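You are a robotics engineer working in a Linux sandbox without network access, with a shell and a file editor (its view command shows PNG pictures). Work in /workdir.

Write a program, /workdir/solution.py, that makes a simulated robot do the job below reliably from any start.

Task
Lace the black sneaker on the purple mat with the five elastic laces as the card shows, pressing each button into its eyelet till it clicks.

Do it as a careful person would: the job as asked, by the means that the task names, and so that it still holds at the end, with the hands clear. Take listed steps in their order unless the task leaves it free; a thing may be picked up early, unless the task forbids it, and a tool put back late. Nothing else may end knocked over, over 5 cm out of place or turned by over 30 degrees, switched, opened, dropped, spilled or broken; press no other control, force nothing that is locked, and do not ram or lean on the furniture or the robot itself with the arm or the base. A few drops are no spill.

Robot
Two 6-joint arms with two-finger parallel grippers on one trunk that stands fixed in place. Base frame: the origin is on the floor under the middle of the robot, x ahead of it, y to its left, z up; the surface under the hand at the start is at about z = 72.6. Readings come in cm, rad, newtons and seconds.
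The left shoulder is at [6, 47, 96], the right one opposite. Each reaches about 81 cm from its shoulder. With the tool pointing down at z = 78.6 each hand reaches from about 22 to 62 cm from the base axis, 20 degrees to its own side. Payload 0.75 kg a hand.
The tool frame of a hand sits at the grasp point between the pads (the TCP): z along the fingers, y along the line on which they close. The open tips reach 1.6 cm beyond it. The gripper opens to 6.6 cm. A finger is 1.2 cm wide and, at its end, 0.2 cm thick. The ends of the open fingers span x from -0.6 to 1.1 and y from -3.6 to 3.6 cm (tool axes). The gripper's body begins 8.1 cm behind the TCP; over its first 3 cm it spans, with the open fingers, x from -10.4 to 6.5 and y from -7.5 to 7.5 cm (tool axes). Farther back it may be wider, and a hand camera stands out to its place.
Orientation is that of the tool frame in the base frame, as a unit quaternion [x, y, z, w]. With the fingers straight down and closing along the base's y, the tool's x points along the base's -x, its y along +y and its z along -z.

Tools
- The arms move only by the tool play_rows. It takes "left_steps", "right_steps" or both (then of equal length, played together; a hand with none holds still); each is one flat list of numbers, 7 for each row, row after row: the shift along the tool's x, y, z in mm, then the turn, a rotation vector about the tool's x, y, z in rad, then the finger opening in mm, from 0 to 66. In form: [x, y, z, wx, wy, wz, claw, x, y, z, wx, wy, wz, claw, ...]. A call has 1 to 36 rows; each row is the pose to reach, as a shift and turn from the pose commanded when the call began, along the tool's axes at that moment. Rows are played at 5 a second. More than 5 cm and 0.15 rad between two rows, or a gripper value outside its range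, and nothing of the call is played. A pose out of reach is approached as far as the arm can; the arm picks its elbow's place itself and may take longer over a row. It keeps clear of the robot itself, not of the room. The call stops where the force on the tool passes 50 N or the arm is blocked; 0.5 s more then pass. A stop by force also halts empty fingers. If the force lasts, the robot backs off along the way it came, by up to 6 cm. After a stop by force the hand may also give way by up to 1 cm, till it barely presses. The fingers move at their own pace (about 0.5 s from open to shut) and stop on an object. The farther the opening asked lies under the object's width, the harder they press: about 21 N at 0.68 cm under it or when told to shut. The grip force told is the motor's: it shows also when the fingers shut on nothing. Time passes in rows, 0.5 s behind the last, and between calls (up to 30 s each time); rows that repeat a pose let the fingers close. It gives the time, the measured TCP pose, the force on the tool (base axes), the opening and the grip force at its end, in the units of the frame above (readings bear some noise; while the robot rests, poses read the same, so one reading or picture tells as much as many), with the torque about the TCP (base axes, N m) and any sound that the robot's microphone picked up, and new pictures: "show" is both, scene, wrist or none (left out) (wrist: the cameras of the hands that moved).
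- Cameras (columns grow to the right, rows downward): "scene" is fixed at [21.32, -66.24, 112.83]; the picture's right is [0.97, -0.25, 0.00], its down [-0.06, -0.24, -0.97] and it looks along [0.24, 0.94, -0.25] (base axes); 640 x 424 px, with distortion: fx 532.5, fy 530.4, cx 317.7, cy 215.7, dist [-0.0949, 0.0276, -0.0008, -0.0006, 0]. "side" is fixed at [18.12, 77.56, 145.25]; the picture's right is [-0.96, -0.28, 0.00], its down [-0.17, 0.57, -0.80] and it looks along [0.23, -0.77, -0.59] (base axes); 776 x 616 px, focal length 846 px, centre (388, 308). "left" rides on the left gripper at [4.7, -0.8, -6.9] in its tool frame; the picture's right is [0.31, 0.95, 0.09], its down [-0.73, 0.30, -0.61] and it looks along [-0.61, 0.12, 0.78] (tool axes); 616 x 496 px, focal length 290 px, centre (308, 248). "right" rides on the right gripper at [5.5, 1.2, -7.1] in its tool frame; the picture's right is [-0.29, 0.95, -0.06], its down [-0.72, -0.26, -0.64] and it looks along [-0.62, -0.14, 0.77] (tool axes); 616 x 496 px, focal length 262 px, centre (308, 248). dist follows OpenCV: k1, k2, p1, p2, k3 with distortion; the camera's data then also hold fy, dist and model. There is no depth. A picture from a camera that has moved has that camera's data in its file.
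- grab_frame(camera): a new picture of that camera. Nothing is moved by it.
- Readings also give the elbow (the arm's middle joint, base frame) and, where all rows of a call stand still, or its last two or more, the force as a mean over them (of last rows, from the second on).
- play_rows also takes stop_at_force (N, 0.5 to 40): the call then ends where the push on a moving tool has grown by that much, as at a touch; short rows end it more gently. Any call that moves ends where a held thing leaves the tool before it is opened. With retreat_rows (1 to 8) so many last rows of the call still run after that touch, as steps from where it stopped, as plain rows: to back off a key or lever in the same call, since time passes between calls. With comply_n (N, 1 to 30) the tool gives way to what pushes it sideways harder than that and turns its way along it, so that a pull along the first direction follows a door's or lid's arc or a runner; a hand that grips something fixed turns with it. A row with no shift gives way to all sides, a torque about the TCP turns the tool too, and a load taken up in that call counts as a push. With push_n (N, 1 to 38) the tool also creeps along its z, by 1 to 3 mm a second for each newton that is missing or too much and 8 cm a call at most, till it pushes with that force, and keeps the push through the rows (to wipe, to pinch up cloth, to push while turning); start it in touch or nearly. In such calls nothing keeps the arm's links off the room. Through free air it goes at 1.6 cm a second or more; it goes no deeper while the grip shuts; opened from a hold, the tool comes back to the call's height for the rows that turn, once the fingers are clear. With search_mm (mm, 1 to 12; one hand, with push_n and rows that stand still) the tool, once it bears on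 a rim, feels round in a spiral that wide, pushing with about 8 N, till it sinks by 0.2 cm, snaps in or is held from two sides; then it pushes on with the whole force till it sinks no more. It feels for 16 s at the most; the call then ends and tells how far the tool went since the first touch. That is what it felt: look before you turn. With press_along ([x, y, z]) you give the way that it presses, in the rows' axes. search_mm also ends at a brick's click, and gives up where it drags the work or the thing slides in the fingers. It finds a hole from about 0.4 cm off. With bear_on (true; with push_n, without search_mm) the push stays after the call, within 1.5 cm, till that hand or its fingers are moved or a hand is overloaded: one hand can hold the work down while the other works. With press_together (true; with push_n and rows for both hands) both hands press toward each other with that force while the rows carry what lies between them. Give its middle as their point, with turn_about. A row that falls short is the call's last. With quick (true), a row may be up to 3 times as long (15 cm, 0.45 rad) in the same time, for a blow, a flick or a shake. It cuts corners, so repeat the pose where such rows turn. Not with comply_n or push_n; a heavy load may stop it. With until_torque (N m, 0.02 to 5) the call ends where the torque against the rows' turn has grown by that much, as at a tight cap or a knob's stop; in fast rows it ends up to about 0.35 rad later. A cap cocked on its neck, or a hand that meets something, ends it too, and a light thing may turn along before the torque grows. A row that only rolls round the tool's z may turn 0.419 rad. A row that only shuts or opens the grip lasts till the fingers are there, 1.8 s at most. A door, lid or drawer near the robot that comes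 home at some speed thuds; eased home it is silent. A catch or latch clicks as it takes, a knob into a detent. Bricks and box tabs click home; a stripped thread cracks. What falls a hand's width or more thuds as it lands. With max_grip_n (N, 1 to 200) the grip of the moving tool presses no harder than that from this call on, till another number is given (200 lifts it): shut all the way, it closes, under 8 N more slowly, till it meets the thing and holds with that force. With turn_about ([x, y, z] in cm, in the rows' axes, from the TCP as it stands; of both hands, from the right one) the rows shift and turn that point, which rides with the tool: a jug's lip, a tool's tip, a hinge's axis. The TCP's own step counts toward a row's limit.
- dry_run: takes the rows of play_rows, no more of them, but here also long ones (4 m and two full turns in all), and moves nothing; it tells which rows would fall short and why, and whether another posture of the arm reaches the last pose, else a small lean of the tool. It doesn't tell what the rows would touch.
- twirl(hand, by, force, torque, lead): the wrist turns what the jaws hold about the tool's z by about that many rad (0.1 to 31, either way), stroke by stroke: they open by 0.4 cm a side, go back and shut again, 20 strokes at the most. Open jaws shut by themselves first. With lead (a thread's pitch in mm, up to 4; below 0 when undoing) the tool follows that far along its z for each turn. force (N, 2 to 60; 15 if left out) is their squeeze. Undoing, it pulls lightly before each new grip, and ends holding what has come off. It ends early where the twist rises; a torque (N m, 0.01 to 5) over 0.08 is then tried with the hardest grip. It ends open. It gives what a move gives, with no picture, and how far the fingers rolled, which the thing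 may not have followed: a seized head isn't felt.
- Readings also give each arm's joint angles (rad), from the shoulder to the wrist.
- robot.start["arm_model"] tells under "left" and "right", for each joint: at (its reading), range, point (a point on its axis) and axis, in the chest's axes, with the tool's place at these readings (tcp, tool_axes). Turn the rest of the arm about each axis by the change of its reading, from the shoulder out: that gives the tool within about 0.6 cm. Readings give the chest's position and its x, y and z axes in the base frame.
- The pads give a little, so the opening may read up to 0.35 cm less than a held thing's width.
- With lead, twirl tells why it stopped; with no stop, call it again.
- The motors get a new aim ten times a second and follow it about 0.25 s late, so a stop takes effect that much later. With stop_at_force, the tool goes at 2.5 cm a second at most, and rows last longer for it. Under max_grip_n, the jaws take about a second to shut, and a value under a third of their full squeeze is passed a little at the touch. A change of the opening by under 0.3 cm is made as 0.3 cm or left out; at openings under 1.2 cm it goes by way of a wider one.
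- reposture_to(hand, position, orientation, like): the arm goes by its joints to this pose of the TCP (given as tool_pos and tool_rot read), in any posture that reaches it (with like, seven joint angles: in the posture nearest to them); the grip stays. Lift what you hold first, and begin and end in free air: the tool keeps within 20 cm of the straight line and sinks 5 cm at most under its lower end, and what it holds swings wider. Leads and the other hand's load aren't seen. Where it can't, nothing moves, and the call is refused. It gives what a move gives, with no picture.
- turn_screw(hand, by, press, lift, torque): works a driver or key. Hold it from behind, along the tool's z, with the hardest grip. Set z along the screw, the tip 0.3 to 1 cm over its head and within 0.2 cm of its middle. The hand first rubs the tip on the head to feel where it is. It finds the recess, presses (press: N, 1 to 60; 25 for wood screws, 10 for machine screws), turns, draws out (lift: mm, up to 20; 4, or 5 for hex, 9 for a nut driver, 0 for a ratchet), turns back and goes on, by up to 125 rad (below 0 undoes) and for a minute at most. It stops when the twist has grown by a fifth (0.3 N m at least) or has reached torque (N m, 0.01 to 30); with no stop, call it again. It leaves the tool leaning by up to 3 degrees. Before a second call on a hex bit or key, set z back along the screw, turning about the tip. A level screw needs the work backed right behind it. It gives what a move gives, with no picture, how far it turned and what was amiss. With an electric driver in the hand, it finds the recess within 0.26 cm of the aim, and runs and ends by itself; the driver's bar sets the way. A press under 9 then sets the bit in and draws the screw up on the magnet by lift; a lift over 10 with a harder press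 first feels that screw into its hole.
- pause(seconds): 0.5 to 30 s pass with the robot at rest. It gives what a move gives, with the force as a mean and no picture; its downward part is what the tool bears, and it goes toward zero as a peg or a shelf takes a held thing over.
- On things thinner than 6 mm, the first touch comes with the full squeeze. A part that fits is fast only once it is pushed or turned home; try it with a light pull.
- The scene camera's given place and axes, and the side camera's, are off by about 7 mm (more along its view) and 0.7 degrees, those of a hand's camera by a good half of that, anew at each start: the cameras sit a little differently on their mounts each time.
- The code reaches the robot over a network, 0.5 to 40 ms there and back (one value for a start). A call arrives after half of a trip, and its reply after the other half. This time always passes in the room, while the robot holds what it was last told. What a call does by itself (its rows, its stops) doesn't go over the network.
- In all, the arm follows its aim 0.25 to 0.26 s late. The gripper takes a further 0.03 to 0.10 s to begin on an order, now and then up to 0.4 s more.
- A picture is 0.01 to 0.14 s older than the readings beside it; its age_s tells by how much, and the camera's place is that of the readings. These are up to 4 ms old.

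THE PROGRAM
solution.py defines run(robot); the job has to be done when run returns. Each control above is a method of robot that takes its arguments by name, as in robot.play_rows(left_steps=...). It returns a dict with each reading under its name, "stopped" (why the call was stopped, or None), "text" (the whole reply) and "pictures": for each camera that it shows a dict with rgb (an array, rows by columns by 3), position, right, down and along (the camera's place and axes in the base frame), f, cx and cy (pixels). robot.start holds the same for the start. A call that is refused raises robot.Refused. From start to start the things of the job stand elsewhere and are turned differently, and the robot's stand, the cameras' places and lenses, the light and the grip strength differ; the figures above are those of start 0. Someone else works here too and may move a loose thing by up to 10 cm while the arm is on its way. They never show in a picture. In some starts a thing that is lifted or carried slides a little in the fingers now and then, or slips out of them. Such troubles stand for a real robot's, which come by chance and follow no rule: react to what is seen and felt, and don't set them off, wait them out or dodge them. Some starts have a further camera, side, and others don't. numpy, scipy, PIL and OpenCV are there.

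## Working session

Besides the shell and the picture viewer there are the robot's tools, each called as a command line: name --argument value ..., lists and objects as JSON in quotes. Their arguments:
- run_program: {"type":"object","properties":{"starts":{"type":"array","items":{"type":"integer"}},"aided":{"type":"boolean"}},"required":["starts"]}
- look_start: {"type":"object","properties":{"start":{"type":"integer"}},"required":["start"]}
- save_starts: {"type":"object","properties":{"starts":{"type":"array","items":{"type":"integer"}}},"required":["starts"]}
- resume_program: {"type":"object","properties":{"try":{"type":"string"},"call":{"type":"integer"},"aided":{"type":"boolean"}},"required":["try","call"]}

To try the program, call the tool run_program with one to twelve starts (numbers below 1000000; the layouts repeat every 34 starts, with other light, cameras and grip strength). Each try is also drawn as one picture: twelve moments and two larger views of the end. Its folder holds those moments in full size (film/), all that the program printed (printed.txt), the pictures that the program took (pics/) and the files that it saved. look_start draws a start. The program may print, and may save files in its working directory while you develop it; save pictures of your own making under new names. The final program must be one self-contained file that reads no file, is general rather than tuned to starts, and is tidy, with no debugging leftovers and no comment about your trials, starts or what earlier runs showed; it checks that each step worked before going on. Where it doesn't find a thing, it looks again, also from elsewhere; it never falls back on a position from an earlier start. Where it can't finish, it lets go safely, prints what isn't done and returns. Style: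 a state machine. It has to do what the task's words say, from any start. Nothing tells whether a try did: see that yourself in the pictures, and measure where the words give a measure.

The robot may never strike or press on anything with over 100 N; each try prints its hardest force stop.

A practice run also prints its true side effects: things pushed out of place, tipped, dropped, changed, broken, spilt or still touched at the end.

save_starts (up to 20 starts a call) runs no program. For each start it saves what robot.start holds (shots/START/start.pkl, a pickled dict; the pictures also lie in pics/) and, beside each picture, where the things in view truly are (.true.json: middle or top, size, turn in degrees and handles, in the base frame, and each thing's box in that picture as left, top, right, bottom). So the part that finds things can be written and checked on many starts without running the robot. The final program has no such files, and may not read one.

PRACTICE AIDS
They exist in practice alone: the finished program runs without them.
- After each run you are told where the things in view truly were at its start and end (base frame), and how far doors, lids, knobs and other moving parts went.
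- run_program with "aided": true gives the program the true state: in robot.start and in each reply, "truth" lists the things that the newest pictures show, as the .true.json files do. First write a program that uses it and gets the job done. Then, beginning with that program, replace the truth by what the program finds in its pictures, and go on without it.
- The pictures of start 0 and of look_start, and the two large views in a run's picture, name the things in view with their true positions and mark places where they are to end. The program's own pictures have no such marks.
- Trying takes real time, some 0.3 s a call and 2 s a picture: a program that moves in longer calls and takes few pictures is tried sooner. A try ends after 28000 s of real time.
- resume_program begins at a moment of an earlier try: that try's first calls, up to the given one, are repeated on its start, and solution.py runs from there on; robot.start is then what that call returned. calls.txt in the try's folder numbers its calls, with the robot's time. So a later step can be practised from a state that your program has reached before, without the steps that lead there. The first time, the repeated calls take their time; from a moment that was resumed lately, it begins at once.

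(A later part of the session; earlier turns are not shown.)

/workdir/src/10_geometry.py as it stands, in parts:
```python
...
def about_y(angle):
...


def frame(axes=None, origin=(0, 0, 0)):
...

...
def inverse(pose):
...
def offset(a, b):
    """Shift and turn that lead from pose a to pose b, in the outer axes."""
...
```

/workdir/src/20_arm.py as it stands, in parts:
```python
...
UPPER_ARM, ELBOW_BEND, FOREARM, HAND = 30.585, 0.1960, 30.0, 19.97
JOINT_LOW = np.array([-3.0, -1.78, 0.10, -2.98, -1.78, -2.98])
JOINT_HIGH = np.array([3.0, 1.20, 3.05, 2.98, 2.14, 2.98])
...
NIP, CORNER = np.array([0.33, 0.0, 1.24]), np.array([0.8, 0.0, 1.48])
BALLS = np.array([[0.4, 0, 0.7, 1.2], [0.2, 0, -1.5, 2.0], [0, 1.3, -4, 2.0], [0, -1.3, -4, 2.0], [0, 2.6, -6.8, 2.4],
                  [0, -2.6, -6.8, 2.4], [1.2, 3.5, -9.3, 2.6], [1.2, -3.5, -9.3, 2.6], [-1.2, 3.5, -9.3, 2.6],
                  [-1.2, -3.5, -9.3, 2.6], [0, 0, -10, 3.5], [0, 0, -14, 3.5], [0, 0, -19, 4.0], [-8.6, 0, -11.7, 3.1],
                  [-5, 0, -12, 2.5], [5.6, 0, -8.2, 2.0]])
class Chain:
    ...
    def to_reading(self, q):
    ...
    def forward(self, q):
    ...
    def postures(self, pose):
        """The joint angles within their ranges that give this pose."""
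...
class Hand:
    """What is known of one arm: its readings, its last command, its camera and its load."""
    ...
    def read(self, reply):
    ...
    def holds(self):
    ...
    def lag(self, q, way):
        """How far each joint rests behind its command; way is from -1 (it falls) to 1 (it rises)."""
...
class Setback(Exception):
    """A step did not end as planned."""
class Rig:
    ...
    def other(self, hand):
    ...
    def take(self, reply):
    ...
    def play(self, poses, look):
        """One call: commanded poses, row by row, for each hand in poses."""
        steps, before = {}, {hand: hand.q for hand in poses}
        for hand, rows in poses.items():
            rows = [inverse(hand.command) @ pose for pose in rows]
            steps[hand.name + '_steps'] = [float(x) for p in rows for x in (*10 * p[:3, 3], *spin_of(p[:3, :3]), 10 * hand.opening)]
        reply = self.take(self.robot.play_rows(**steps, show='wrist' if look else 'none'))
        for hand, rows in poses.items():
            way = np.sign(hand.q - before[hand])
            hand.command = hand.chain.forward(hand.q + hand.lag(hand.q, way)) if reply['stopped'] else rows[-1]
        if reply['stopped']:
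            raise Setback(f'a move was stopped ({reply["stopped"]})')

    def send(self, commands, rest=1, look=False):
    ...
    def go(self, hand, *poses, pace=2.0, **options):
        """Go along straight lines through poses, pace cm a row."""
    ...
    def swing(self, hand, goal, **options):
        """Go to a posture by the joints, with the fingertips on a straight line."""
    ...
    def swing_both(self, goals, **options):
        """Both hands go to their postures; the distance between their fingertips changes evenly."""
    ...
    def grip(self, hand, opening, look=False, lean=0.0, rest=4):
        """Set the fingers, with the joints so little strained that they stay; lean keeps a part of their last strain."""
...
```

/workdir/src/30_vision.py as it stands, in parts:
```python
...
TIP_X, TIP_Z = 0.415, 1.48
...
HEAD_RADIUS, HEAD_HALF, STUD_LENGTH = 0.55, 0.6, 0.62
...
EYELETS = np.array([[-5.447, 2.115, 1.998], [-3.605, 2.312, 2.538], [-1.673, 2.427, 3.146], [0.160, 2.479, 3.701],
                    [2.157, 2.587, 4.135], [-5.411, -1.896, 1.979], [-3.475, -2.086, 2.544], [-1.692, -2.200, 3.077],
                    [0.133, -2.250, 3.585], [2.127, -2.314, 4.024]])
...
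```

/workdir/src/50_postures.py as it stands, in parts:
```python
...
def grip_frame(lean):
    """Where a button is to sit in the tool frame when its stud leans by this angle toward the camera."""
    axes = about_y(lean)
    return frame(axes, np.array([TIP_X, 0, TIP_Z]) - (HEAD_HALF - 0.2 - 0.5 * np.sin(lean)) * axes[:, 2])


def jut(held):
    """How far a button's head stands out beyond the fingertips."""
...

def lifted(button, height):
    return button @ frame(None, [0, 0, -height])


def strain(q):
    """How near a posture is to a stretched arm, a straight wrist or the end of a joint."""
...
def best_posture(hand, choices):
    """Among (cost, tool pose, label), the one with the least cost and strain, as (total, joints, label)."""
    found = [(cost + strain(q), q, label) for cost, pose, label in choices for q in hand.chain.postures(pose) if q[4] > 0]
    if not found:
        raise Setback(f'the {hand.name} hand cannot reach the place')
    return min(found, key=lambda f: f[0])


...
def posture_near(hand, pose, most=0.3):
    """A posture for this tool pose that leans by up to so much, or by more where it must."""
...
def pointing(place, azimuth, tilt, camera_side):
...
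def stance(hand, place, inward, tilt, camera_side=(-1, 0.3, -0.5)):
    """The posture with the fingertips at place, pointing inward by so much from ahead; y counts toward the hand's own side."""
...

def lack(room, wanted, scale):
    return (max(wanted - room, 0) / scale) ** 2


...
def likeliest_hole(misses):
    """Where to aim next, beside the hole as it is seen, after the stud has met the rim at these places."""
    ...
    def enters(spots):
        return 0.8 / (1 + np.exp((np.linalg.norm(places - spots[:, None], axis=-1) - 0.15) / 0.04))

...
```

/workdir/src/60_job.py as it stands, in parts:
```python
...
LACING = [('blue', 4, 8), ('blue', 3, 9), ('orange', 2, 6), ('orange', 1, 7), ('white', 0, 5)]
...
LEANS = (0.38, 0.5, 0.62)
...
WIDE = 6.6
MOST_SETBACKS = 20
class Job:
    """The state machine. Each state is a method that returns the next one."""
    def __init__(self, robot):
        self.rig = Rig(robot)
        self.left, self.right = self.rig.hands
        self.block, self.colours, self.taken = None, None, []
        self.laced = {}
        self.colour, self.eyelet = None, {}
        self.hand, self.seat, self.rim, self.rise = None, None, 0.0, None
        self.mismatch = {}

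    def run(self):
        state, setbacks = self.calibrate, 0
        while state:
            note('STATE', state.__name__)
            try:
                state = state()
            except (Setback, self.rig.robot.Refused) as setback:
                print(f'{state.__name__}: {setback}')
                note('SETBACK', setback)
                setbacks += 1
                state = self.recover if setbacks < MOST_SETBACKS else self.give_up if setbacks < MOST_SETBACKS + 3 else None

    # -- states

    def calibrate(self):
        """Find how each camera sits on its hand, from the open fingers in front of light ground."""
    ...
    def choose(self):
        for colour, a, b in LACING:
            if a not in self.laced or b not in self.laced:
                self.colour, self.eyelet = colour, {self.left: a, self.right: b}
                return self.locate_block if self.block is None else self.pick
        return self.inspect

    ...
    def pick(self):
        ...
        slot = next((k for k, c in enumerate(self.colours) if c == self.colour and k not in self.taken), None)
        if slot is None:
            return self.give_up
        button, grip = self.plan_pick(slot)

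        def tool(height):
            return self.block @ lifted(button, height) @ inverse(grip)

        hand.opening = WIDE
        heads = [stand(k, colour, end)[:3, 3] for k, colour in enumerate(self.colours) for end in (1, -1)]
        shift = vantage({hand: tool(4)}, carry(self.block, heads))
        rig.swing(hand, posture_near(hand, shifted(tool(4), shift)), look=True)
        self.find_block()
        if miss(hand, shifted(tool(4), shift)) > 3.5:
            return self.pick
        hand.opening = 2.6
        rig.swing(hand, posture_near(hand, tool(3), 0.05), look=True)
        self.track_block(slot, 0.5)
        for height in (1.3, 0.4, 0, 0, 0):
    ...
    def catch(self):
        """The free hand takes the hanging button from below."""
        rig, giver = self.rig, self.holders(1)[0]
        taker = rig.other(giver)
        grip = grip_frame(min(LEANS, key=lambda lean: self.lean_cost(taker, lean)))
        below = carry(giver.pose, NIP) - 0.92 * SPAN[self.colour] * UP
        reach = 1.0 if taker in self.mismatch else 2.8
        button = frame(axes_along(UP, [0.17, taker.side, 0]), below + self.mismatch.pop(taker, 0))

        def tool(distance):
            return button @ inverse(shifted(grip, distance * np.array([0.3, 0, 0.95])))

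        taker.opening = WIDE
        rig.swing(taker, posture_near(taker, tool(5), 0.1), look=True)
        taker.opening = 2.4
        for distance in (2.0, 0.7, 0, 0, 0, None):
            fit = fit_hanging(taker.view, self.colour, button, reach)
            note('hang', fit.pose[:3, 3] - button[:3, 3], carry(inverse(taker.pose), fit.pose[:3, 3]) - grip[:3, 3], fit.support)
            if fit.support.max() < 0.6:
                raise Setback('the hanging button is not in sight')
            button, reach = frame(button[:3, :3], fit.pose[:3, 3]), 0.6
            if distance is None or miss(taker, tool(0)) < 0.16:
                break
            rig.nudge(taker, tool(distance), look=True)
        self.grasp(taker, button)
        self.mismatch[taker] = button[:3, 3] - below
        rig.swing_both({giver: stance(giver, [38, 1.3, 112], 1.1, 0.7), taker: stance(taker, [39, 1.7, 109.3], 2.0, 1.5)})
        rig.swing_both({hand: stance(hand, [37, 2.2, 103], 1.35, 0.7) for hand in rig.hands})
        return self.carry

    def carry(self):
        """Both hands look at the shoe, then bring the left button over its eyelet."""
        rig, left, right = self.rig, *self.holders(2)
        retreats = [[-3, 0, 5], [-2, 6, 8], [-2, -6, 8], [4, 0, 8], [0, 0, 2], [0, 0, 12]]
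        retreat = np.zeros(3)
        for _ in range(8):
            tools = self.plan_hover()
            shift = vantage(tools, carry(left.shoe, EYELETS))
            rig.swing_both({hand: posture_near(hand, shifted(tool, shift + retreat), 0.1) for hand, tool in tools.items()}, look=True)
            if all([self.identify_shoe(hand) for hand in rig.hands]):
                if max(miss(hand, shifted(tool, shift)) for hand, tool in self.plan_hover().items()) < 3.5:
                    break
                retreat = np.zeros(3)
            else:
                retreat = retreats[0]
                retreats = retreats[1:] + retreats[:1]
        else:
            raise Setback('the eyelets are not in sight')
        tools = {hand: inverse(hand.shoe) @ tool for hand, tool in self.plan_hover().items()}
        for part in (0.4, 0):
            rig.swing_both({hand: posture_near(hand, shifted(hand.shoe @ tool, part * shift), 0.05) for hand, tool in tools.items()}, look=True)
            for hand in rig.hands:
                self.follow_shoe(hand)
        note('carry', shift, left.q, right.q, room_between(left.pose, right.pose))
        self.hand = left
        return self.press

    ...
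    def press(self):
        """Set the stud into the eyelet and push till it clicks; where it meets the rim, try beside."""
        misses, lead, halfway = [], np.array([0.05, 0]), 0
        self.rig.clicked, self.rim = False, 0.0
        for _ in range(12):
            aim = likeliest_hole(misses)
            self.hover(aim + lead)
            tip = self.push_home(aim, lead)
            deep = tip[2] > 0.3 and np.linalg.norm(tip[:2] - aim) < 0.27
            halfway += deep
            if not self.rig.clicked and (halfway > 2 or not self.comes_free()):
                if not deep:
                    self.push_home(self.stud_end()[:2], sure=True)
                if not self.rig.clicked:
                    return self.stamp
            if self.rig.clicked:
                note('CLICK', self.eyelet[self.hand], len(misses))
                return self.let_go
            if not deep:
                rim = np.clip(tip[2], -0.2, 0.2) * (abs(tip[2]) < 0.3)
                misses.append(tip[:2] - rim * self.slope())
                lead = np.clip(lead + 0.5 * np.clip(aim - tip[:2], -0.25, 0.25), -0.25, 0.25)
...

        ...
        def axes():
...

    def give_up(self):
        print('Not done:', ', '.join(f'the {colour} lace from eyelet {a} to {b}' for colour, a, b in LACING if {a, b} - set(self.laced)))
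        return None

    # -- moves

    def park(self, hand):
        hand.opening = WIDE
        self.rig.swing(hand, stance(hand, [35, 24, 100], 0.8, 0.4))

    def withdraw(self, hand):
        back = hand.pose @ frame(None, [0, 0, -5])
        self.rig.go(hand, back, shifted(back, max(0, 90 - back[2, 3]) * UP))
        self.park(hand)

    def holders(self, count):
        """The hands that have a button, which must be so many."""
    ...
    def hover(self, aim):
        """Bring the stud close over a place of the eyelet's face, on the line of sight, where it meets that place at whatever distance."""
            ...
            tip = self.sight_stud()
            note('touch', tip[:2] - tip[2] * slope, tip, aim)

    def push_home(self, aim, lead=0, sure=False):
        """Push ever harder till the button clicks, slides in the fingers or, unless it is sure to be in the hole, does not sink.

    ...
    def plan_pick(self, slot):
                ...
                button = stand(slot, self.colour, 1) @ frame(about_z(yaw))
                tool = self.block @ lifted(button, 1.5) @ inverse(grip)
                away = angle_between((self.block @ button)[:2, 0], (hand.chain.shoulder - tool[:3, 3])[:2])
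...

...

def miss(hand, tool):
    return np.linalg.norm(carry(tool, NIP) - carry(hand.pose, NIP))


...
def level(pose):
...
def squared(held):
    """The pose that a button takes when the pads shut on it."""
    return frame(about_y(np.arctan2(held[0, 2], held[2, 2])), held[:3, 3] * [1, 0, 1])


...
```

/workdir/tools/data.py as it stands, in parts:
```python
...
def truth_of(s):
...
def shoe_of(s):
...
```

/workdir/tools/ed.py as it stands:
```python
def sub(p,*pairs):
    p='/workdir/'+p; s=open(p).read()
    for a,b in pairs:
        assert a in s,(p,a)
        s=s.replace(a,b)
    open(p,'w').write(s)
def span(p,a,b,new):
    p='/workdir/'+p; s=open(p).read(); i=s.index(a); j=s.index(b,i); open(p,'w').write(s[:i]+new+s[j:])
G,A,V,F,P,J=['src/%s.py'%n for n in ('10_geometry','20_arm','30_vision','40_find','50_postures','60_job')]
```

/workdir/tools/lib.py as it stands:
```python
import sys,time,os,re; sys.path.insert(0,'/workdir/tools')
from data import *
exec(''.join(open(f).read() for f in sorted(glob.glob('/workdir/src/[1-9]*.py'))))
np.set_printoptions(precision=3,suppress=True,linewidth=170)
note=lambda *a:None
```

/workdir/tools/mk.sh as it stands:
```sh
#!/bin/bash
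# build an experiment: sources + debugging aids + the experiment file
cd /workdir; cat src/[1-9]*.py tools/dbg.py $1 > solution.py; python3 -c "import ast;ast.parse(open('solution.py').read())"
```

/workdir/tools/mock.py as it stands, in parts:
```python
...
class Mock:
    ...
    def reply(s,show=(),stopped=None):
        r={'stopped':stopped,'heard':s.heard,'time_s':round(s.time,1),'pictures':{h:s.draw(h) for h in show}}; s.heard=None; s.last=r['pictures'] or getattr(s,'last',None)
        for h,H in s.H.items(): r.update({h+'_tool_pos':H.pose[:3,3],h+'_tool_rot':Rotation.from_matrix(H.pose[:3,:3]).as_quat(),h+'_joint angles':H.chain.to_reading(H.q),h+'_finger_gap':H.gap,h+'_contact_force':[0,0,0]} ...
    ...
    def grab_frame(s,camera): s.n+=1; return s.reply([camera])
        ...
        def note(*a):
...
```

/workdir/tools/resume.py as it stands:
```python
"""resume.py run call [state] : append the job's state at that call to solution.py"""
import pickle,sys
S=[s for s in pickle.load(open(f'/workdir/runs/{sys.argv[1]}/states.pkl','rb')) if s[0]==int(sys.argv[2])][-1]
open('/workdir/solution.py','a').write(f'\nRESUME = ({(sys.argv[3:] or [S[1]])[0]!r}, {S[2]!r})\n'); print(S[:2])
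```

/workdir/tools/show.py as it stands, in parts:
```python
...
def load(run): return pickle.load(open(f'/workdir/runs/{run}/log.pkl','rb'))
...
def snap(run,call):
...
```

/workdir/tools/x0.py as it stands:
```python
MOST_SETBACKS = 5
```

```bash
cd /workdir && cut -c1-220 runs/027_start73/debug.txt
```

```text
[1 t=0.0] left 18 76 0.37 0 26.0 left hand would fall short: row 12, 13, 14, 15, 16, 17, 18, 19, 20, 21, 22, 23, 24, 25, 26, 27, 28, 29, 30, 31, 32, 33, 34, 35 (row 12: the arm would meet the robot's body; short by 0.6 c
[2 t=0.0] left 18 80 0.37 0 19.5 left hand would fall short: row 25, 26, 27, 28, 29, 30, 31, 32, 33, 34, 35 (row 25: the arm would meet the robot's body; short by 0.7 cm and 0.0 rad; no clear posture reaches the last pos
[3 t=0.0] left 18 84 0.37 0 None every row is in reach
[4 t=0.0] left 18 88 0.37 0 None every row is in reach
[5 t=0.0] left 18 94 0.37 0 None every row is in reach
[6 t=0.0] left 5 76 0.37 0 26.0 left hand would fall short: row 12, 13, 14, 15, 16, 17, 18, 19, 20, 21, 22, 23, 24, 25, 26, 27, 28, 29, 30, 31, 32, 33, 34, 35 (row 12: the arm would meet the robot's body; short by 0.6 cm
[7 t=0.0] left 30 76 0.37 0 26.0 left hand would fall short: row 12, 13, 14, 15, 16, 17, 18, 19, 20, 21, 22, 23, 24, 25, 26, 27, 28, 29, 30, 31, 32, 33, 34, 35 (row 12: the arm would meet the robot's body; short by 0.6 c
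[8 t=0.0] left -2 80 0.37 0 19.5 left hand would fall short: row 25, 26, 27, 28, 29, 30, 31, 32, 33, 34, 35 (row 25: the arm would meet the robot's body; short by 0.6 cm and 0.0 rad; no clear posture reaches the last pos
[9 t=0.0] left 18 76 0 0 19.5 left hand would fall short: row 25, 26, 27, 28, 29, 30, 31, 32, 33, 34, 35 (row 25: the arm would meet the robot's body; short by 0.4 cm and 0.0 rad; no clear posture reaches the last pose f
[10 t=0.0] left 18 76 0.37 -0.8 24.5 left hand would fall short: row 15, 16, 17, 18, 19, 20, 21, 22, 23, 24, 25, 26, 27, 28, 29, 30, 31, 32, 33, 34, 35 (row 15: the arm would meet the robot's body; short by 0.6 cm and 0.
[11 t=0.0] left 18 76 0.37 -1.2 24.0 left hand would fall short: row 16, 17, 18, 19, 20, 21, 22, 23, 24, 25, 26, 27, 28, 29, 30, 31, 32, 33, 34, 35 (row 16: the arm would meet the robot's body; short by 0.6 cm and 0.0 ra
[12 t=0.0] left 18 76 0.37 -1.57 23.0 left hand would fall short: row 18, 19, 20, 21, 22, 23, 24, 25, 26, 27, 28, 29, 30, 31, 32, 33, 34, 35 (row 18: the arm would meet the robot's body; short by 0.5 cm and 0.0 rad; no c
[13 t=0.0] left 18 76 0.62 -1.2 26.0 left hand would fall short: row 12, 13, 14, 15, 16, 17, 18, 19, 20, 21, 22, 23, 24, 25, 26, 27, 28, 29, 30, 31, 32, 33, 34, 35 (row 12: the arm would meet the robot's body; short by 0
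[14 t=0.0] left 18 76 0.37 -1.9 22.5 left hand would fall short: row 19, 20, 21, 22, 23, 24, 25, 26, 27, 28, 29, 30, 31, 32, 33, 34, 35 (row 19: the arm would meet the robot's body; short by 0.7 cm and 0.0 rad; no clear 
[15 t=0.0] right -5 80 0.37 0 19.5 right hand would fall short: row 25, 26, 27, 28, 29, 30, 31, 32, 33, 34, 35 (row 25: the arm would meet the robot's body; short by 0.4 cm and 0.0 rad; no clear posture reaches the last 
[16 t=0.0] right -5 80 0.6 0.8 23.5 right hand would fall short: row 17, 18, 19, 20, 21, 22, 23, 24, 25, 26, 27, 28, 29, 30, 31, 32, 33, 34, 35 (row 17: the arm would meet the robot's body; short by 0.3 cm and 0.0 rad; n
```

```bash
cd /workdir && python3 - <<'E'
exec(open('/workdir/tools/lib.py').read())
C=[(76,.37,0,26),(80,.37,0,19.5),(76,0,0,19.5),(76,.37,-.8,24.5),(76,.37,-1.2,24),(76,.37,-1.57,23),(76,.62,-1.2,26),(76,.37,-1.9,22.5),(80,.6,.8,23.5)]
def room(T,x0,z0):
    x,y,z=carry(T,BALLS[:,:3]).T; d=np.hypot(np.maximum(x-x0,0),np.maximum(z-z0,0))+np.minimum(np.maximum(x-x0,z-z0),0)-BALLS[:,3]; return d.min(),d.argmin()
Ts=[pointing([x+.6,18,z],az,t,[-np.cos(az),-np.sin(az),0]) for z,t,az,x in C]+[frame(Rotation.from_quat([-0.029, 0.982, 0.015, 0.184]).as_matrix(),[25.43, 18.57, 78.74])]
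b=min(((np.sum([room(T,x0,z0)[0]**2 for T in Ts]),x0,z0) for x0 in np.arange(12,20,.25) for z0 in np.arange(80,90,.25))); print(b,[(round(room(T,*b[1:])[0],1),room(T,*b[1:])[1]) for T in Ts])
X=[]
for n in range(34):
    try:
        B=np.array([t['centre'] for t in truth_of(n) if 'button' in t['name']]); S=shoe_of(n); X.append((n,round(B[:,0].min(),1),round(B[:,0].max(),1),round(B[:,1].max()),round(B[0,2],1),S and list(np.round(S[1][:2]))))
    except Exception as e: pass
print(*X)
E
```

```text
(np.float64(5.743609086108647), np.float64(19.0), np.float64(81.75)) [(np.float64(-0.9), np.int64(15)), (np.float64(-1.1), np.int64(1)), (np.float64(-0.8), np.int64(1)), (np.float64(-0.8), np.int64(15)), (np.float64(0.5), np.int64(5)), (np.float64(0.3), np.int64(5)), (np.float64(0.4), np.int64(7)), (np.float64(0.7), np.int64(5)), (np.float64(1.1), np.int64(15)), (np.float64(0.6), np.int64(15))]
(0, np.float64(44.2), np.float64(58.9), 25, np.float64(74.5), [np.float64(45.0), np.float64(2.0)]) (1, np.float64(44.3), np.float64(58.9), 13, np.float64(74.0), [np.float64(41.0), np.float64(-6.0)]) (2, np.float64(39.2), np.float64(53.8), 5, np.float64(74.3), [np.float64(42.0), np.float64(-16.0)]) (3, np.float64(44.0), np.float64(58.2), 4, np.float64(75.0), [np.float64(40.0), np.float64(-13.0)]) (4, np.float64(36.3), np.float64(50.7), 22, np.float64(75.2), [np.float64(42.0), np.float64(2.0)]) (5, np.float64(25.9), np.float64(40.5), 20, np.float64(74.1), [np.float64(44.0), np.float64(-0.0)]) (6, np.float64(35.6), np.float64(49.8), 8, np.float64(74.0), [np.float64(43.0), np.float64(-11.0)]) (7, np.float64(34.8), np.float64(49.2), 16, np.float64(74.6), [np.float64(43.0), np.float64(-6.0)]) (8, np.float64(28.0), np.float64(42.4), 16, np.float64(74.7), [np.float64(42.0), np.float64(-5.0)]) (9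, np.float64(34.2), np.float64(49.0), 17, np.float64(74.0), None) (10, np.float64(31.5), np.float64(45.7), 13, np.float64(74.5), [np.float64(41.0), np.float64(-6.0)]) (11, np.float64(45.4), np.float64(59.8), 16, np.float64(74.7), [np.float64(40.0), np.float64(-5.0)]) (12, np.float64(26.2), np.float64(41.2), 24, np.float64(74.7), [np.float64(40.0), np.float64(3.0)]) (13, np.float64(37.2), np.float64(51.5), 11, np.float64(74.2), [np.float64(46.0), np.float64(-11.0)]) (14, np.float64(31.2), np.float64(46.1), 20, np.float64(75.6), [np.float64(47.0), np.float64(0.0)]) (15, np.float64(35.0), np.float64(49.9), 13, np.float64(74.5), [np.float64(43.0), np.float64(-8.0)]) (16, np.float64(31.2), np.float64(45.4), 9, np.float64(74.7), [np.float64(44.0), np.float64(-9.0)]) (17, np.float64(27.6), np.float64(42.1), 22, np.float64(75.7), [np.float64(43.0), np.float64(2.0)]) (18, np.float64(45.1), np.float64(59.6), 13, np.float64(75.2), [np.float64(40.0), np.float64(-6.0)]) (19, np.float64(35.2), np.float64(50.1), 12, np.float64(73.9), None) (20, np.float64(32.0), np.float64(46.4), 19, np.float64(75.4), [np.float64(43.0), np.float64(-2.0)]) (21, np.float64(40.1), np.float64(54.9), 8, np.float64(75.2), [np.float64(47.0), np.float64(-14.0)]) (22, np.float64(28.8), np.float64(43.4), 15, np.float64(75.6), [np.float64(44.0), np.float64(-7.0)]) (23, np.float64(33.7), np.float64(47.9), 17, np.float64(74.7), [np.float64(45.0), np.float64(-2.0)]) (24, np.float64(27.0), np.float64(41.3), 12, np.float64(75.4), [np.float64(40.0), np.float64(-8.0)]) (25, np.float64(34.7), np.float64(49.5), 20, np.float64(75.1), [np.float64(42.0), np.float64(0.0)]) (26, np.float64(36.1), np.float64(50.6), 14, np.float64(75.4), [np.float64(45.0), np.float64(-5.0)]) (27, np.float64(41.8), np.float64(56.6), 20, np.float64(75.1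), [np.float64(41.0), np.float64(-4.0)]) (28, np.float64(26.8), np.float64(41.3), 15, np.float64(75.1), None) (29, np.float64(34.1), np.float64(48.7), 4, np.float64(74.7), None) (30, np.float64(41.4), np.float64(55.7), 15, np.float64(74.2), [np.float64(40.0), np.float64(-6.0)]) (31, np.float64(33.2), np.float64(48.1), 22, np.float64(75.6), [np.float64(43.0), np.float64(0.0)]) (32, np.float64(35.1), np.float64(49.4), 15, np.float64(75.2), [np.float64(41.0), np.float64(-6.0)]) (33, np.float64(42.7), np.float64(57.2), 14, np.float64(74.5), [np.float64(44.0), np.float64(-5.0)])
```

```bash
cd /workdir && for n in 68 76 78 81 83 84; do python3 tools/pr.py 026_start$n | grep -B2 -A0 -E 'STAMP|^==' | grep -v '^--' | cut -c1-190; done; python3 tools/pr.py 026_start68 | awk 'length>110'; python3 tools/pr.py 026_start84 | sed -n 3,10p
```

```text
== 026_start68
== 026_start76
105 n1 2,5 d-16 | 17,-19,4 9,-16,16 5,-8,27 5,-10,36 6,-7,49 9,-10,64 F16 CLICK 9 0
139 n1 7,-2 d-19 | 6,-1,11 -2,6,28 -8,5,34 -14,5,47 -16,10,52 -16,6,59 -19,6,61 -15,9,60 -15,3,65 F30 
STAMP 33,-2,-35 17,-2,-35 -16,3,-32 -24,5,-28 -30,7,-25 16,5,-9 F21 CLICK 2 stamp
== 026_start78
282 n5 11,1 d-23 | 5,16,-13 3,15,-12 -11,12,6 -15,8,14 -19,6,26 -21,7,32 F23 
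 -24,0,15 -28,1,22 -29,3,24 -28,4,23 -30,3,25 -32,3,32 -38,2,42 -34,5,62 F27 
STAMP -49,8,-41 -48,3,-41 -45,-1,-42 -47,-1,-40 -44,-13,-40 -42,-6,-43 -43,-11,-43 -36,-12,-45 -61,7,-30 F28 SETBACK the button does not click
STAMP -41,16,-41 -42,7,-37 -8,7,-41 24,4,-24 28,7,-21 35,15,-7 F21 CLICK 5 stamp
== 026_start81
106 n6 19,5 d-6 | 21,-33,14 F5 
113 n2 3,14 d-14 | 15,16,10 16,-3,32 18,-5,42 19,-6,43 20,-7,47 20,-7,48 19,-6,53 18,-3,58 20,-2,59 F29 
STAMP 16,-10,-9 13,-8,-10 F8 SETBACK the button does not click
STAMP 21,-7,-17 14,-7,-12 14,-10,-11 9,-22,-9 10,-24,-7 19,-27,-2 F21 CLICK 9 stamp
== 026_start83
29 n3 1,-1 d-20 | 1,-12,-12 11,12,-3 16,-5,12 15,-7,18 13,-6,28 10,-8,42 9,-6,58 F22 CLICK 4 0
48 n3 2,-10 d-19 | 10,3,-2 0,-3,16 -1,3,28 -4,0,37 -5,3,39 0,6,44 -1,5,45 -2,5,43 -3,1,53 F26 
STAMP 29,2,-24 27,1,-25 8,-16,-19 -3,-12,-7 F13 CLICK 8 stamp
== 026_start84
281 n3 9,3 d-3 | 12,-11,-4 8,0,0 1,-2,4 -4,-4,7 F18 
291 n2 5,9 d-12 | 5,-3,5 -3,8,19 -13,5,33 -16,5,35 -14,4,35 -13,3,36 -12,2,38 -14,3,38 -19,-1,40 F36 
STAMP 39,-20,-40 40,-26,-46 14,-23,-44 16,-7,-10 F13 CLICK 0 stamp
43 n2 5,-5 d-18 | 22,7,1 7,7,5 4,10,10 -1,20,22 0,15,28 F19 
56 n4 1,-5 d-11 | 0,-4,7 -10,3,22 -11,7,34 -7,5,50 -7,3,62 -9,1,63 F23 CLICK 8 1
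91 n4 14,7 d-10 | 4,-7,1 5,-1,25 4,-3,46 2,-4,69 F14 CLICK 3 0
105 n2 11,-7 d-24 | 27,14,-4 F5 
113 n4 -9,-18 d-20 | 20,16,2 6,10,14 2,12,17 -2,13,21 F17 
122 n1 -9,-16 d-21 | 4,-14,1 0,-19,10 -2,-17,15 -23,-14,24 F15 
132 n1 -9,-8 d-24 | 16,-15,-4 -1,-7,16 -5,-9,18 -14,-4,21 F14 
143 n3 2,0 d-19 | 20,1,0 -6,-10,18 -18,1,25 -18,-1,40 -14,-3,65 F12 CLICK 9 4
```

```bash
cd /workdir && cat > /tmp/e.py <<'E'
exec(open('/workdir/tools/ed.py').read())
sub(P,("np.array([TIP_X, 0, TIP_Z]) - (HEAD_HALF - 0.2 - 0.5 * np.sin(lean)) * axes[:, 2]","np.array([TIP_X + 0.11, 0, TIP_Z]) - (HEAD_HALF - 0.2 - 0.39 * np.sin(lean)) * axes[:, 2]"),
("""    found = [(cost + strain(q), q, label) for cost, pose, label in choices for q in hand.chain.postures(pose) if q[4] > 0]
""","""    found = [(cost + strain(q) + lack(body_room(pose), 2.2, 0.4), q, label)
             for cost, pose, label in choices for q in hand.chain.postures(pose) if q[4] > 0]
"""),
("""def lack(""",'''def body_room(tool):
    """The free space between a hand and the edge of the robot's own deck."""
    x, _, z = (carry(tool, BALLS[:, :3]) - DECK_EDGE).T
    return (np.hypot(np.maximum(x, 0), np.maximum(z, 0)) + np.minimum(np.maximum(x, z), 0) - BALLS[:, 3]).min()


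def lack('''),
("""def lifted(""",'''def lean_of(held):
    return np.arctan2(held[0, 2], held[2, 2])


def well_held(held):
    """Whether a button sits on the pads so that it can be pushed into an eyelet."""
    return jut(held) > -0.1 and 0.1 < lean_of(held) < 0.8 and -0.1 < carry(inverse(held), CORNER)[0] < 0.55


def lifted('''),
("0.8 / (1 + np.exp((np.linalg.norm(places - spots[:, None], axis=-1) - 0.15) / 0.04))","0.4 - 0.4 * np.tanh((np.linalg.norm(places - spots[:, None], axis=-1) - 0.15) / 0.08)"))
sub(A,("JOINT_LOW =","DECK_EDGE = np.array([19.0, 0.0, 82.0])\nJOINT_LOW ="),
("""            hand.command = hand.chain.forward(hand.q + hand.lag(hand.q, way)) if reply['stopped'] else rows[-1]
        if reply['stopped']:
            raise Setback(f'a move was stopped ({reply["stopped"]})')
""","""            short = reply['stopped'] or f'{hand.name} hand out of reach' in reply['text']
            hand.command = hand.chain.forward(hand.q + hand.lag(hand.q, way)) if short else rows[-1]
        if reply['stopped']:
            raise Setback(f'a move was stopped ({reply["stopped"]})')
        for hand, rows in poses.items():
            if np.linalg.norm(offset(hand.command, rows[-1]) * [1, 1, 1, 10, 10, 10]) > 3:
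                raise Setback(f'the {hand.name} hand does not get to its place')

    def reposture(self, hand, q):
        \"\"\"Go to a posture from any other, also with the wrist bent the wrong way.\"\"\"
        pose = hand.chain.forward(q)
        self.take(self.robot.reposture_to(hand=hand.name, position=pose[:3, 3].tolist(), like=hand.chain.to_reading(q),
                                          orientation=Rotation.from_matrix(pose[:3, :3]).as_quat().tolist()))
        hand.command = pose
"""))
sub(J,("""        hand.opening = WIDE
        self.rig.swing(hand, stance(hand, [35, 24, 100], 0.8, 0.4))
""","""        hand.opening, rest = WIDE, stance(hand, [35, 24, 100], 0.8, 0.4)
        if hand.q[4] < 0.1:
            self.rig.reposture(hand, rest)
        self.rig.swing(hand, rest)
"""),
("about_y(np.arctan2(held[0, 2], held[2, 2]))","about_y(lean_of(held))"),
("tool = self.block @ lifted(button, 1.5) @ inverse(grip)","tool = self.block @ lifted(button, 1.0) @ inverse(grip)"))
sub('tools/mock.py',("r={'stopped':stopped,","r={'text':'','stopped':stopped,"))
E
python3 /tmp/e.py; cat > tools/x1.py <<'E'
def drop(self):
    rig, hand = self.rig, self.right
    hand.held = None
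    rig.grip(hand, 2.0, look=True)
    self.withdraw(hand)
    middle = carry(hand.shoe, EYELETS.mean(axis=0))
    for shift in ([-1, 0, 10], [-5, 3, 7]):
        self.rig.swing(hand, posture_near(hand, pointing(middle + shift, 0, 0.1, [-1, 0, 0])), look=True)
    SPY.grab_frame(camera='scene')
    note([(t['name'], t['centre'], t.get('tilt')) for t in SPY.truth if 'button' in t['name'] and t['centre'][2] > 77])
Job.drop = drop
E
grep -h 'STATE turn_in' runs/026_start71/debug.txt | head -3; python3 - <<'E'
import pickle
log=pickle.load(open('/workdir/runs/018_start36/log.pkl','rb'))
for i in (87,88,89,90): r=log[i][2]; print(i,r['right_tool_pos'],r['right_contact_force'],[round(x,2) for x in log[i][1].get('right_steps',[])[-7:]])
E
```

```text
[36 t=87.0] STATE turn_in
[82 t=190.9] STATE turn_in
[143 t=306.0] STATE turn_in
87 [40.92, -19.02, 81.91] [-13.9, -21.9, 33.4] [-3.51, -1.19, 0.16, 0.01, -0.01, 0.0, 0.0]
88 [40.95, -18.94, 81.92] [-1.7, -2.4, 2.7] [-3.59, -4.99, -1.4, 0.01, -0.01, 0.01, 0.0]
89 [40.94, -18.94, 81.93] [-1.2, 0.0, 2.3] []
90 [40.94, -18.94, 81.93] [-1.5, 0.4, 2.3] []
```

```bash
cd /workdir && tools/mk.sh tools/x1.py && python3 tools/resume.py 026_start71 82 drop
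```

```text
(82, 'turn_in')
```

resume_program --try "026_start71" --call 82 --aided true

```text
start 71: the program ran to its end; ended at 200 s after 8 calls; force stops 0; side effects: none; picture: runs/028_start71/film.png
truly, at the start (base frame, cm): white elastic lace middle [51.1, 1.4, 75.2]; white lace button middle [51.2, 3.5, 75.0], turned -92.0 degrees; white lace button middle [51.0, -0.7, 75.0], turned -92.0 degrees; orange elastic lace middle [44.1, 1.7, 75.2]; orange lace button middle [44.2, 4.2, 75.0], turned -92.0 degrees; orange lace button middle [44.0, -0.9, 75.0], turned -92.0 degrees; orange elastic lace middle [54.6, 1.3, 75.2]; orange lace button middle [54.7, 3.8, 75.0], turned -92.0 degrees; orange lace button middle [54.5, -1.3, 75.0], turned -92.0 degrees; blue elastic lace middle [58.1, 1.1, 75.1]; blue lace button middle [58.2, 3.8, 75.0], turned -92.0 degrees; blue lace button middle [58.0, -1.6, 75.0], turned -92.0 degrees; blue elastic lace middle [47.6, 1.5, 75.1]; blue lace button middle [47.7, 4.3, 75.0], turned -92.0 degrees; blue lace button middle [47.5, -1.2, 75.0], turned -92.0 degrees; lasted sneaker middle [40.4, -13.3, 78.4], turned 176.0 degrees
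truly, at the end (base frame, cm): white elastic lace middle [51.2, 1.4, 75.2]; white lace button middle [51.3, 3.5, 75.0], turned -93.0 degrees; white lace button middle [51.1, -0.7, 75.0], turned -93.0 degrees; orange elastic lace middle [44.2, 1.7, 75.1]; orange lace button middle [44.3, 4.2, 75.0], turned -93.0 degrees; orange lace button middle [44.1, -0.9, 75.0], turned -93.0 degrees; orange elastic lace middle [54.7, 1.2, 75.1]; orange lace button middle [54.8, 3.7, 75.0], turned -93.0 degrees; orange lace button middle [54.6, -1.4, 75.0], turned -93.0 degrees; blue elastic lace middle [41.0, -13.4, 82.7]; blue lace button middle [40.6, -10.9, 82.3], turned -64.0 degrees; blue lace button middle [41.3, -16.3, 82.3], turned -24.0 degrees; blue elastic lace middle [41.4, -13.4, 82.6]; blue lace button middle [42.6, -10.9, 82.7], turned -54.0 degrees; blue lace button middle [40.3, -15.8, 82.1], turned -21.0 degrees; lasted sneaker middle [40.4, -13.3, 78.4], turned 176.0 degrees
```

```bash
cd /workdir && cat runs/028_start71/debug.txt; python3 tools/v.py 028_start71 0 1 2 r2 r3 r6 r7
```

```text
[2 t=190.9] STATE drop
[8 t=199.9] [('blue lace button', [40.6, -10.9, 82.3], 28), ('blue lace button', [41.3, -16.3, 82.3], 68), ('blue lace button', [42.6, -10.9, 82.7], 32), ('blue lace button', [40.3, -15.8, 82.1], 33)]
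```

View /workdir/view/a.png

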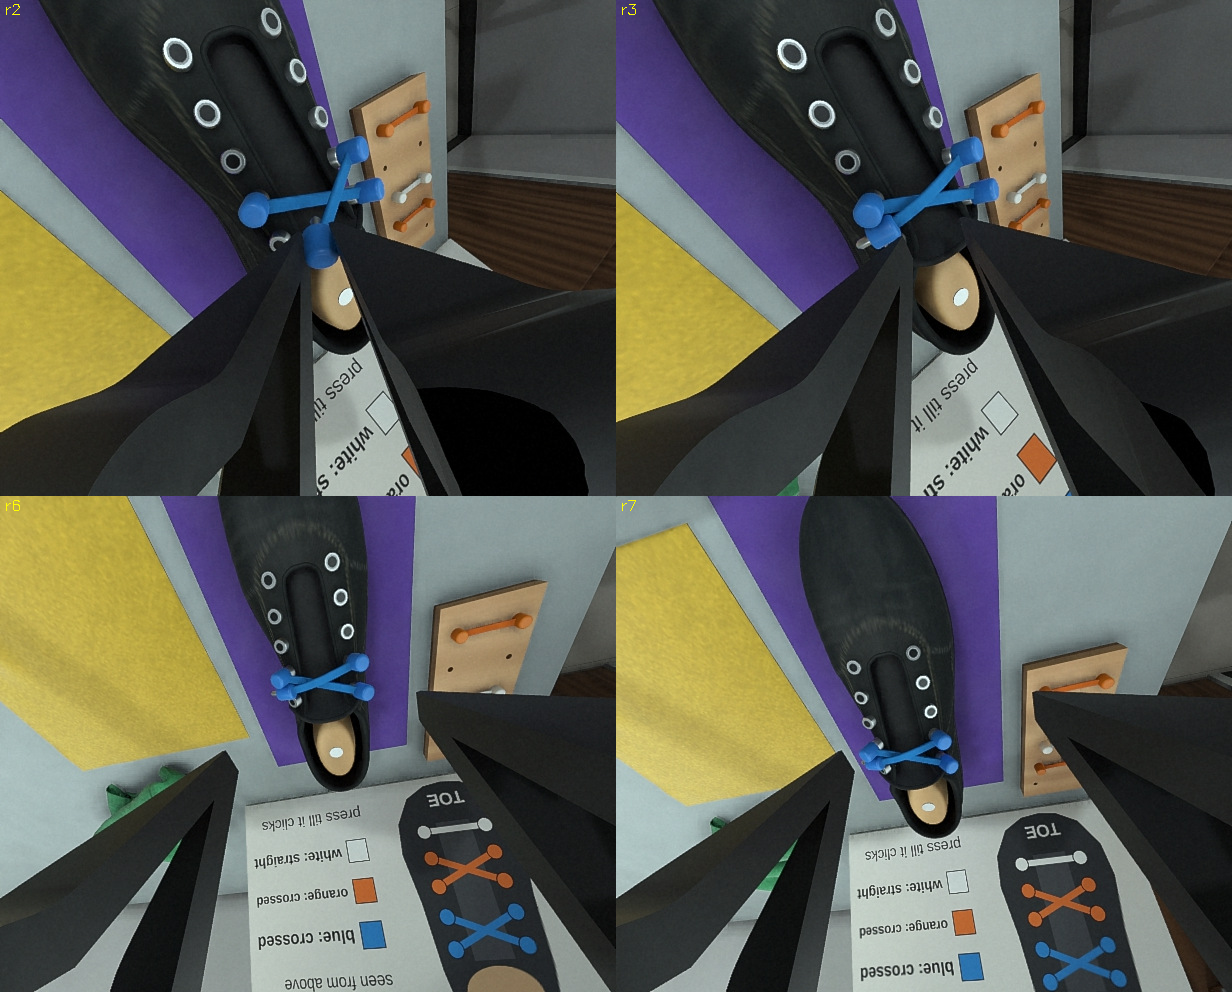

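```bash
cd /workdir && cat > /tmp/e.py <<'E'
exec(open('/workdir/tools/ed.py').read())
sub(P,("jut(held) > -0.1 and 0.1 < lean_of(held) < 0.8 and -0.1 < carry(inverse(held), CORNER)[0] < 0.55","0.05 < jut(held) < 0.58 and 0.15 < lean_of(held) < 0.75 and -0.03 < carry(inverse(held), CORNER)[0] < 0.47"))
sub(J,("""        self.colour, self.eyelet = None, {}
""","""        self.colour, self.eyelet, self.regrips = None, {}, 0
"""),
("self.colour, self.eyelet = colour, {self.left: a, self.right: b}","self.colour, self.eyelet, self.regrips = colour, {self.left: a, self.right: b}, 0"),
("""        rig.swing_both({giver: stance(giver, [38, 1.3, 112], 1.1, 0.7), taker: stance(taker, [39, 1.7, 109.3], 2.0, 1.5)})
        rig.swing_both({hand: stance(hand, [37, 2.2, 103], 1.35, 0.7) for hand in rig.hands})
        return self.carry
""",'''        rig.swing_both({giver: stance(giver, [38, 1.3, 112], 1.1, 0.7), taker: stance(taker, [39, 1.7, 109.3], 2.0, 1.5)})
        rig.swing_both({hand: abreast(hand) for hand in rig.hands})
        return self.carry

    def regrip(self):
        """A hand whose button sits badly lets it hang from the other hand, to take it anew."""
        rig, hand = self.rig, min(self.holders(2), key=lambda hand: well_held(hand.held))
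        self.regrips += 1
        rig.swing_both({hand: abreast(hand) for hand in rig.hands})
        hand.held = None
        rig.grip(hand, 2.4)
        self.withdraw(hand)
        return self.offer
'''),
("""            raise Setback('the eyelets are not in sight')
""","""            raise Setback('the eyelets are not in sight')
        if self.regrips < 3 and not all(well_held(hand.held) for hand in rig.hands):
            return self.regrip
"""),
("""        misses, lead, halfway = [], np.array([0.05, 0]), 0
        self.rig.clicked, self.rim = False, 0.0
        for _ in range(12):
            aim = likeliest_hole(misses)
            self.hover(aim + lead)
""","""        rig, hand, planned = self.rig, self.hand, self.hand.held
        misses, lead, halfway = [], np.zeros(2), 0
        rig.clicked, self.rim = False, 0.0
        for _ in range(9):
            aim = likeliest_hole(misses)
            self.hover(aim + lead)
            if abs(lean_of(hand.held) - lean_of(planned)) > 0.17 or jut(hand.held) < min(0, jut(planned) - 0.2):
                raise Setback('the button has shifted in the fingers')
"""),
("""            if not self.rig.clicked and (halfway""","""            if not rig.clicked and (halfway"""),
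("""                if not self.rig.clicked:
                    return self.stamp
            if self.rig.clicked:
                note('CLICK', self.eyelet[self.hand], len(misses))""","""                if not rig.clicked:
                    return self.stamp
            if rig.clicked:
                note('CLICK', self.eyelet[hand], len(misses))"""),
("""            note('touch', tip[:2] - tip[2] * slope, tip, aim)
""","""            note('touch', tip[:2] - tip[2] * slope, tip, aim)
            if np.linalg.norm(tip[:2]) > 1.3:
                raise Setback('the stud does not come over its eyelet')
"""),
("""def miss(hand""",'''def abreast(hand):
    """The posture in which both hands hold a lace between them."""
    return stance(hand, [37, 2.2, 103], 1.35, 0.7)


def miss(hand'''))
span(J,'    def give_up','    # -- moves','''    def give_up(self):
        """Lay down a lace that is still free, beside the shoe, and let go."""
        rig = self.rig
        fast = self.rise is not None or set(self.eyelet.values()) & set(self.laced)
        for hand in sorted(rig.hands, key=Hand.holds):
            if hand.holds() and not fast and not rig.other(hand).holds():
                for ahead, height in ((0, 12), (0, 1), (-4, -3.5)):
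                    place = carry(level(hand.shoe), [ahead, -8 * hand.side, height])
                    rig.swing(hand, stance(hand, place * [1, hand.side, 1], 1.3, 0.6))
            hand.held = None
            rig.grip(hand, max(hand.opening, 2.0))
            self.withdraw(hand)

''')
sub(J,("""self.give_up if setbacks < MOST_SETBACKS + 3 else None
""","""self.give_up if setbacks < MOST_SETBACKS + 3 else None
        for colour, a, b in LACING:
            if a not in self.laced or b not in self.laced:
                print(f'Not done: the {colour} lace from left eyelet {a + 1} to right eyelet {b - 4}, counted from the toe.')
"""))
E
python3 /tmp/e.py; python3 - <<'E'
exec(open('/workdir/tools/show.py').read())
job,H=snap('026_start71',100); print(H['left']['shoe'])
for l in LEANS: print(grip_frame(l)[:3,3],jut(grip_frame(l)),carry(inverse(grip_frame(l)),CORNER))
E
```

```text
[[  0.994   0.107  -0.023  39.898]
 [ -0.108   0.994  -0.022 -13.583]
 [  0.021   0.025   0.999  78.429]
 [  0.      0.      0.      1.   ]]
[0.43  0.    1.243] 0.2426558539824929 [0.255 0.    0.357]
[0.423 0.    1.293] 0.2551339369394833 [0.241 0.    0.345]
[0.424 0.    1.339] 0.26681904346179 [0.224 0.    0.333]
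```

```bash
cd /workdir && sed -i 's/\[ahead, -8 \* hand.side, height\]/[ahead, 7.5 * hand.side, height]/' src/60_job.py && python3 tools/mock.py 5 && python3 tools/mock.py 12 && grep -h -A1 'STATE regrip' /tmp/mock5.txt /tmp/mock12.txt | head -3; echo "MOST_SETBACKS = 6" > tools/x0.py; tools/mk.sh tools/x0.py
```

```text
All ten buttons have clicked and are seen in their eyelets.
5 calls 210 t 454 sat [4, 8, 3, 9, 2, 6, 1, 7, 0, 5] room 2.1 3.0 stretch 1.40 cpu 35
All ten buttons have clicked and are seen in their eyelets.
12 calls 204 t 446 sat [4, 8, 3, 9, 2, 6, 1, 7, 0, 5] room 1.6 3.0 stretch 1.40 cpu 35
```

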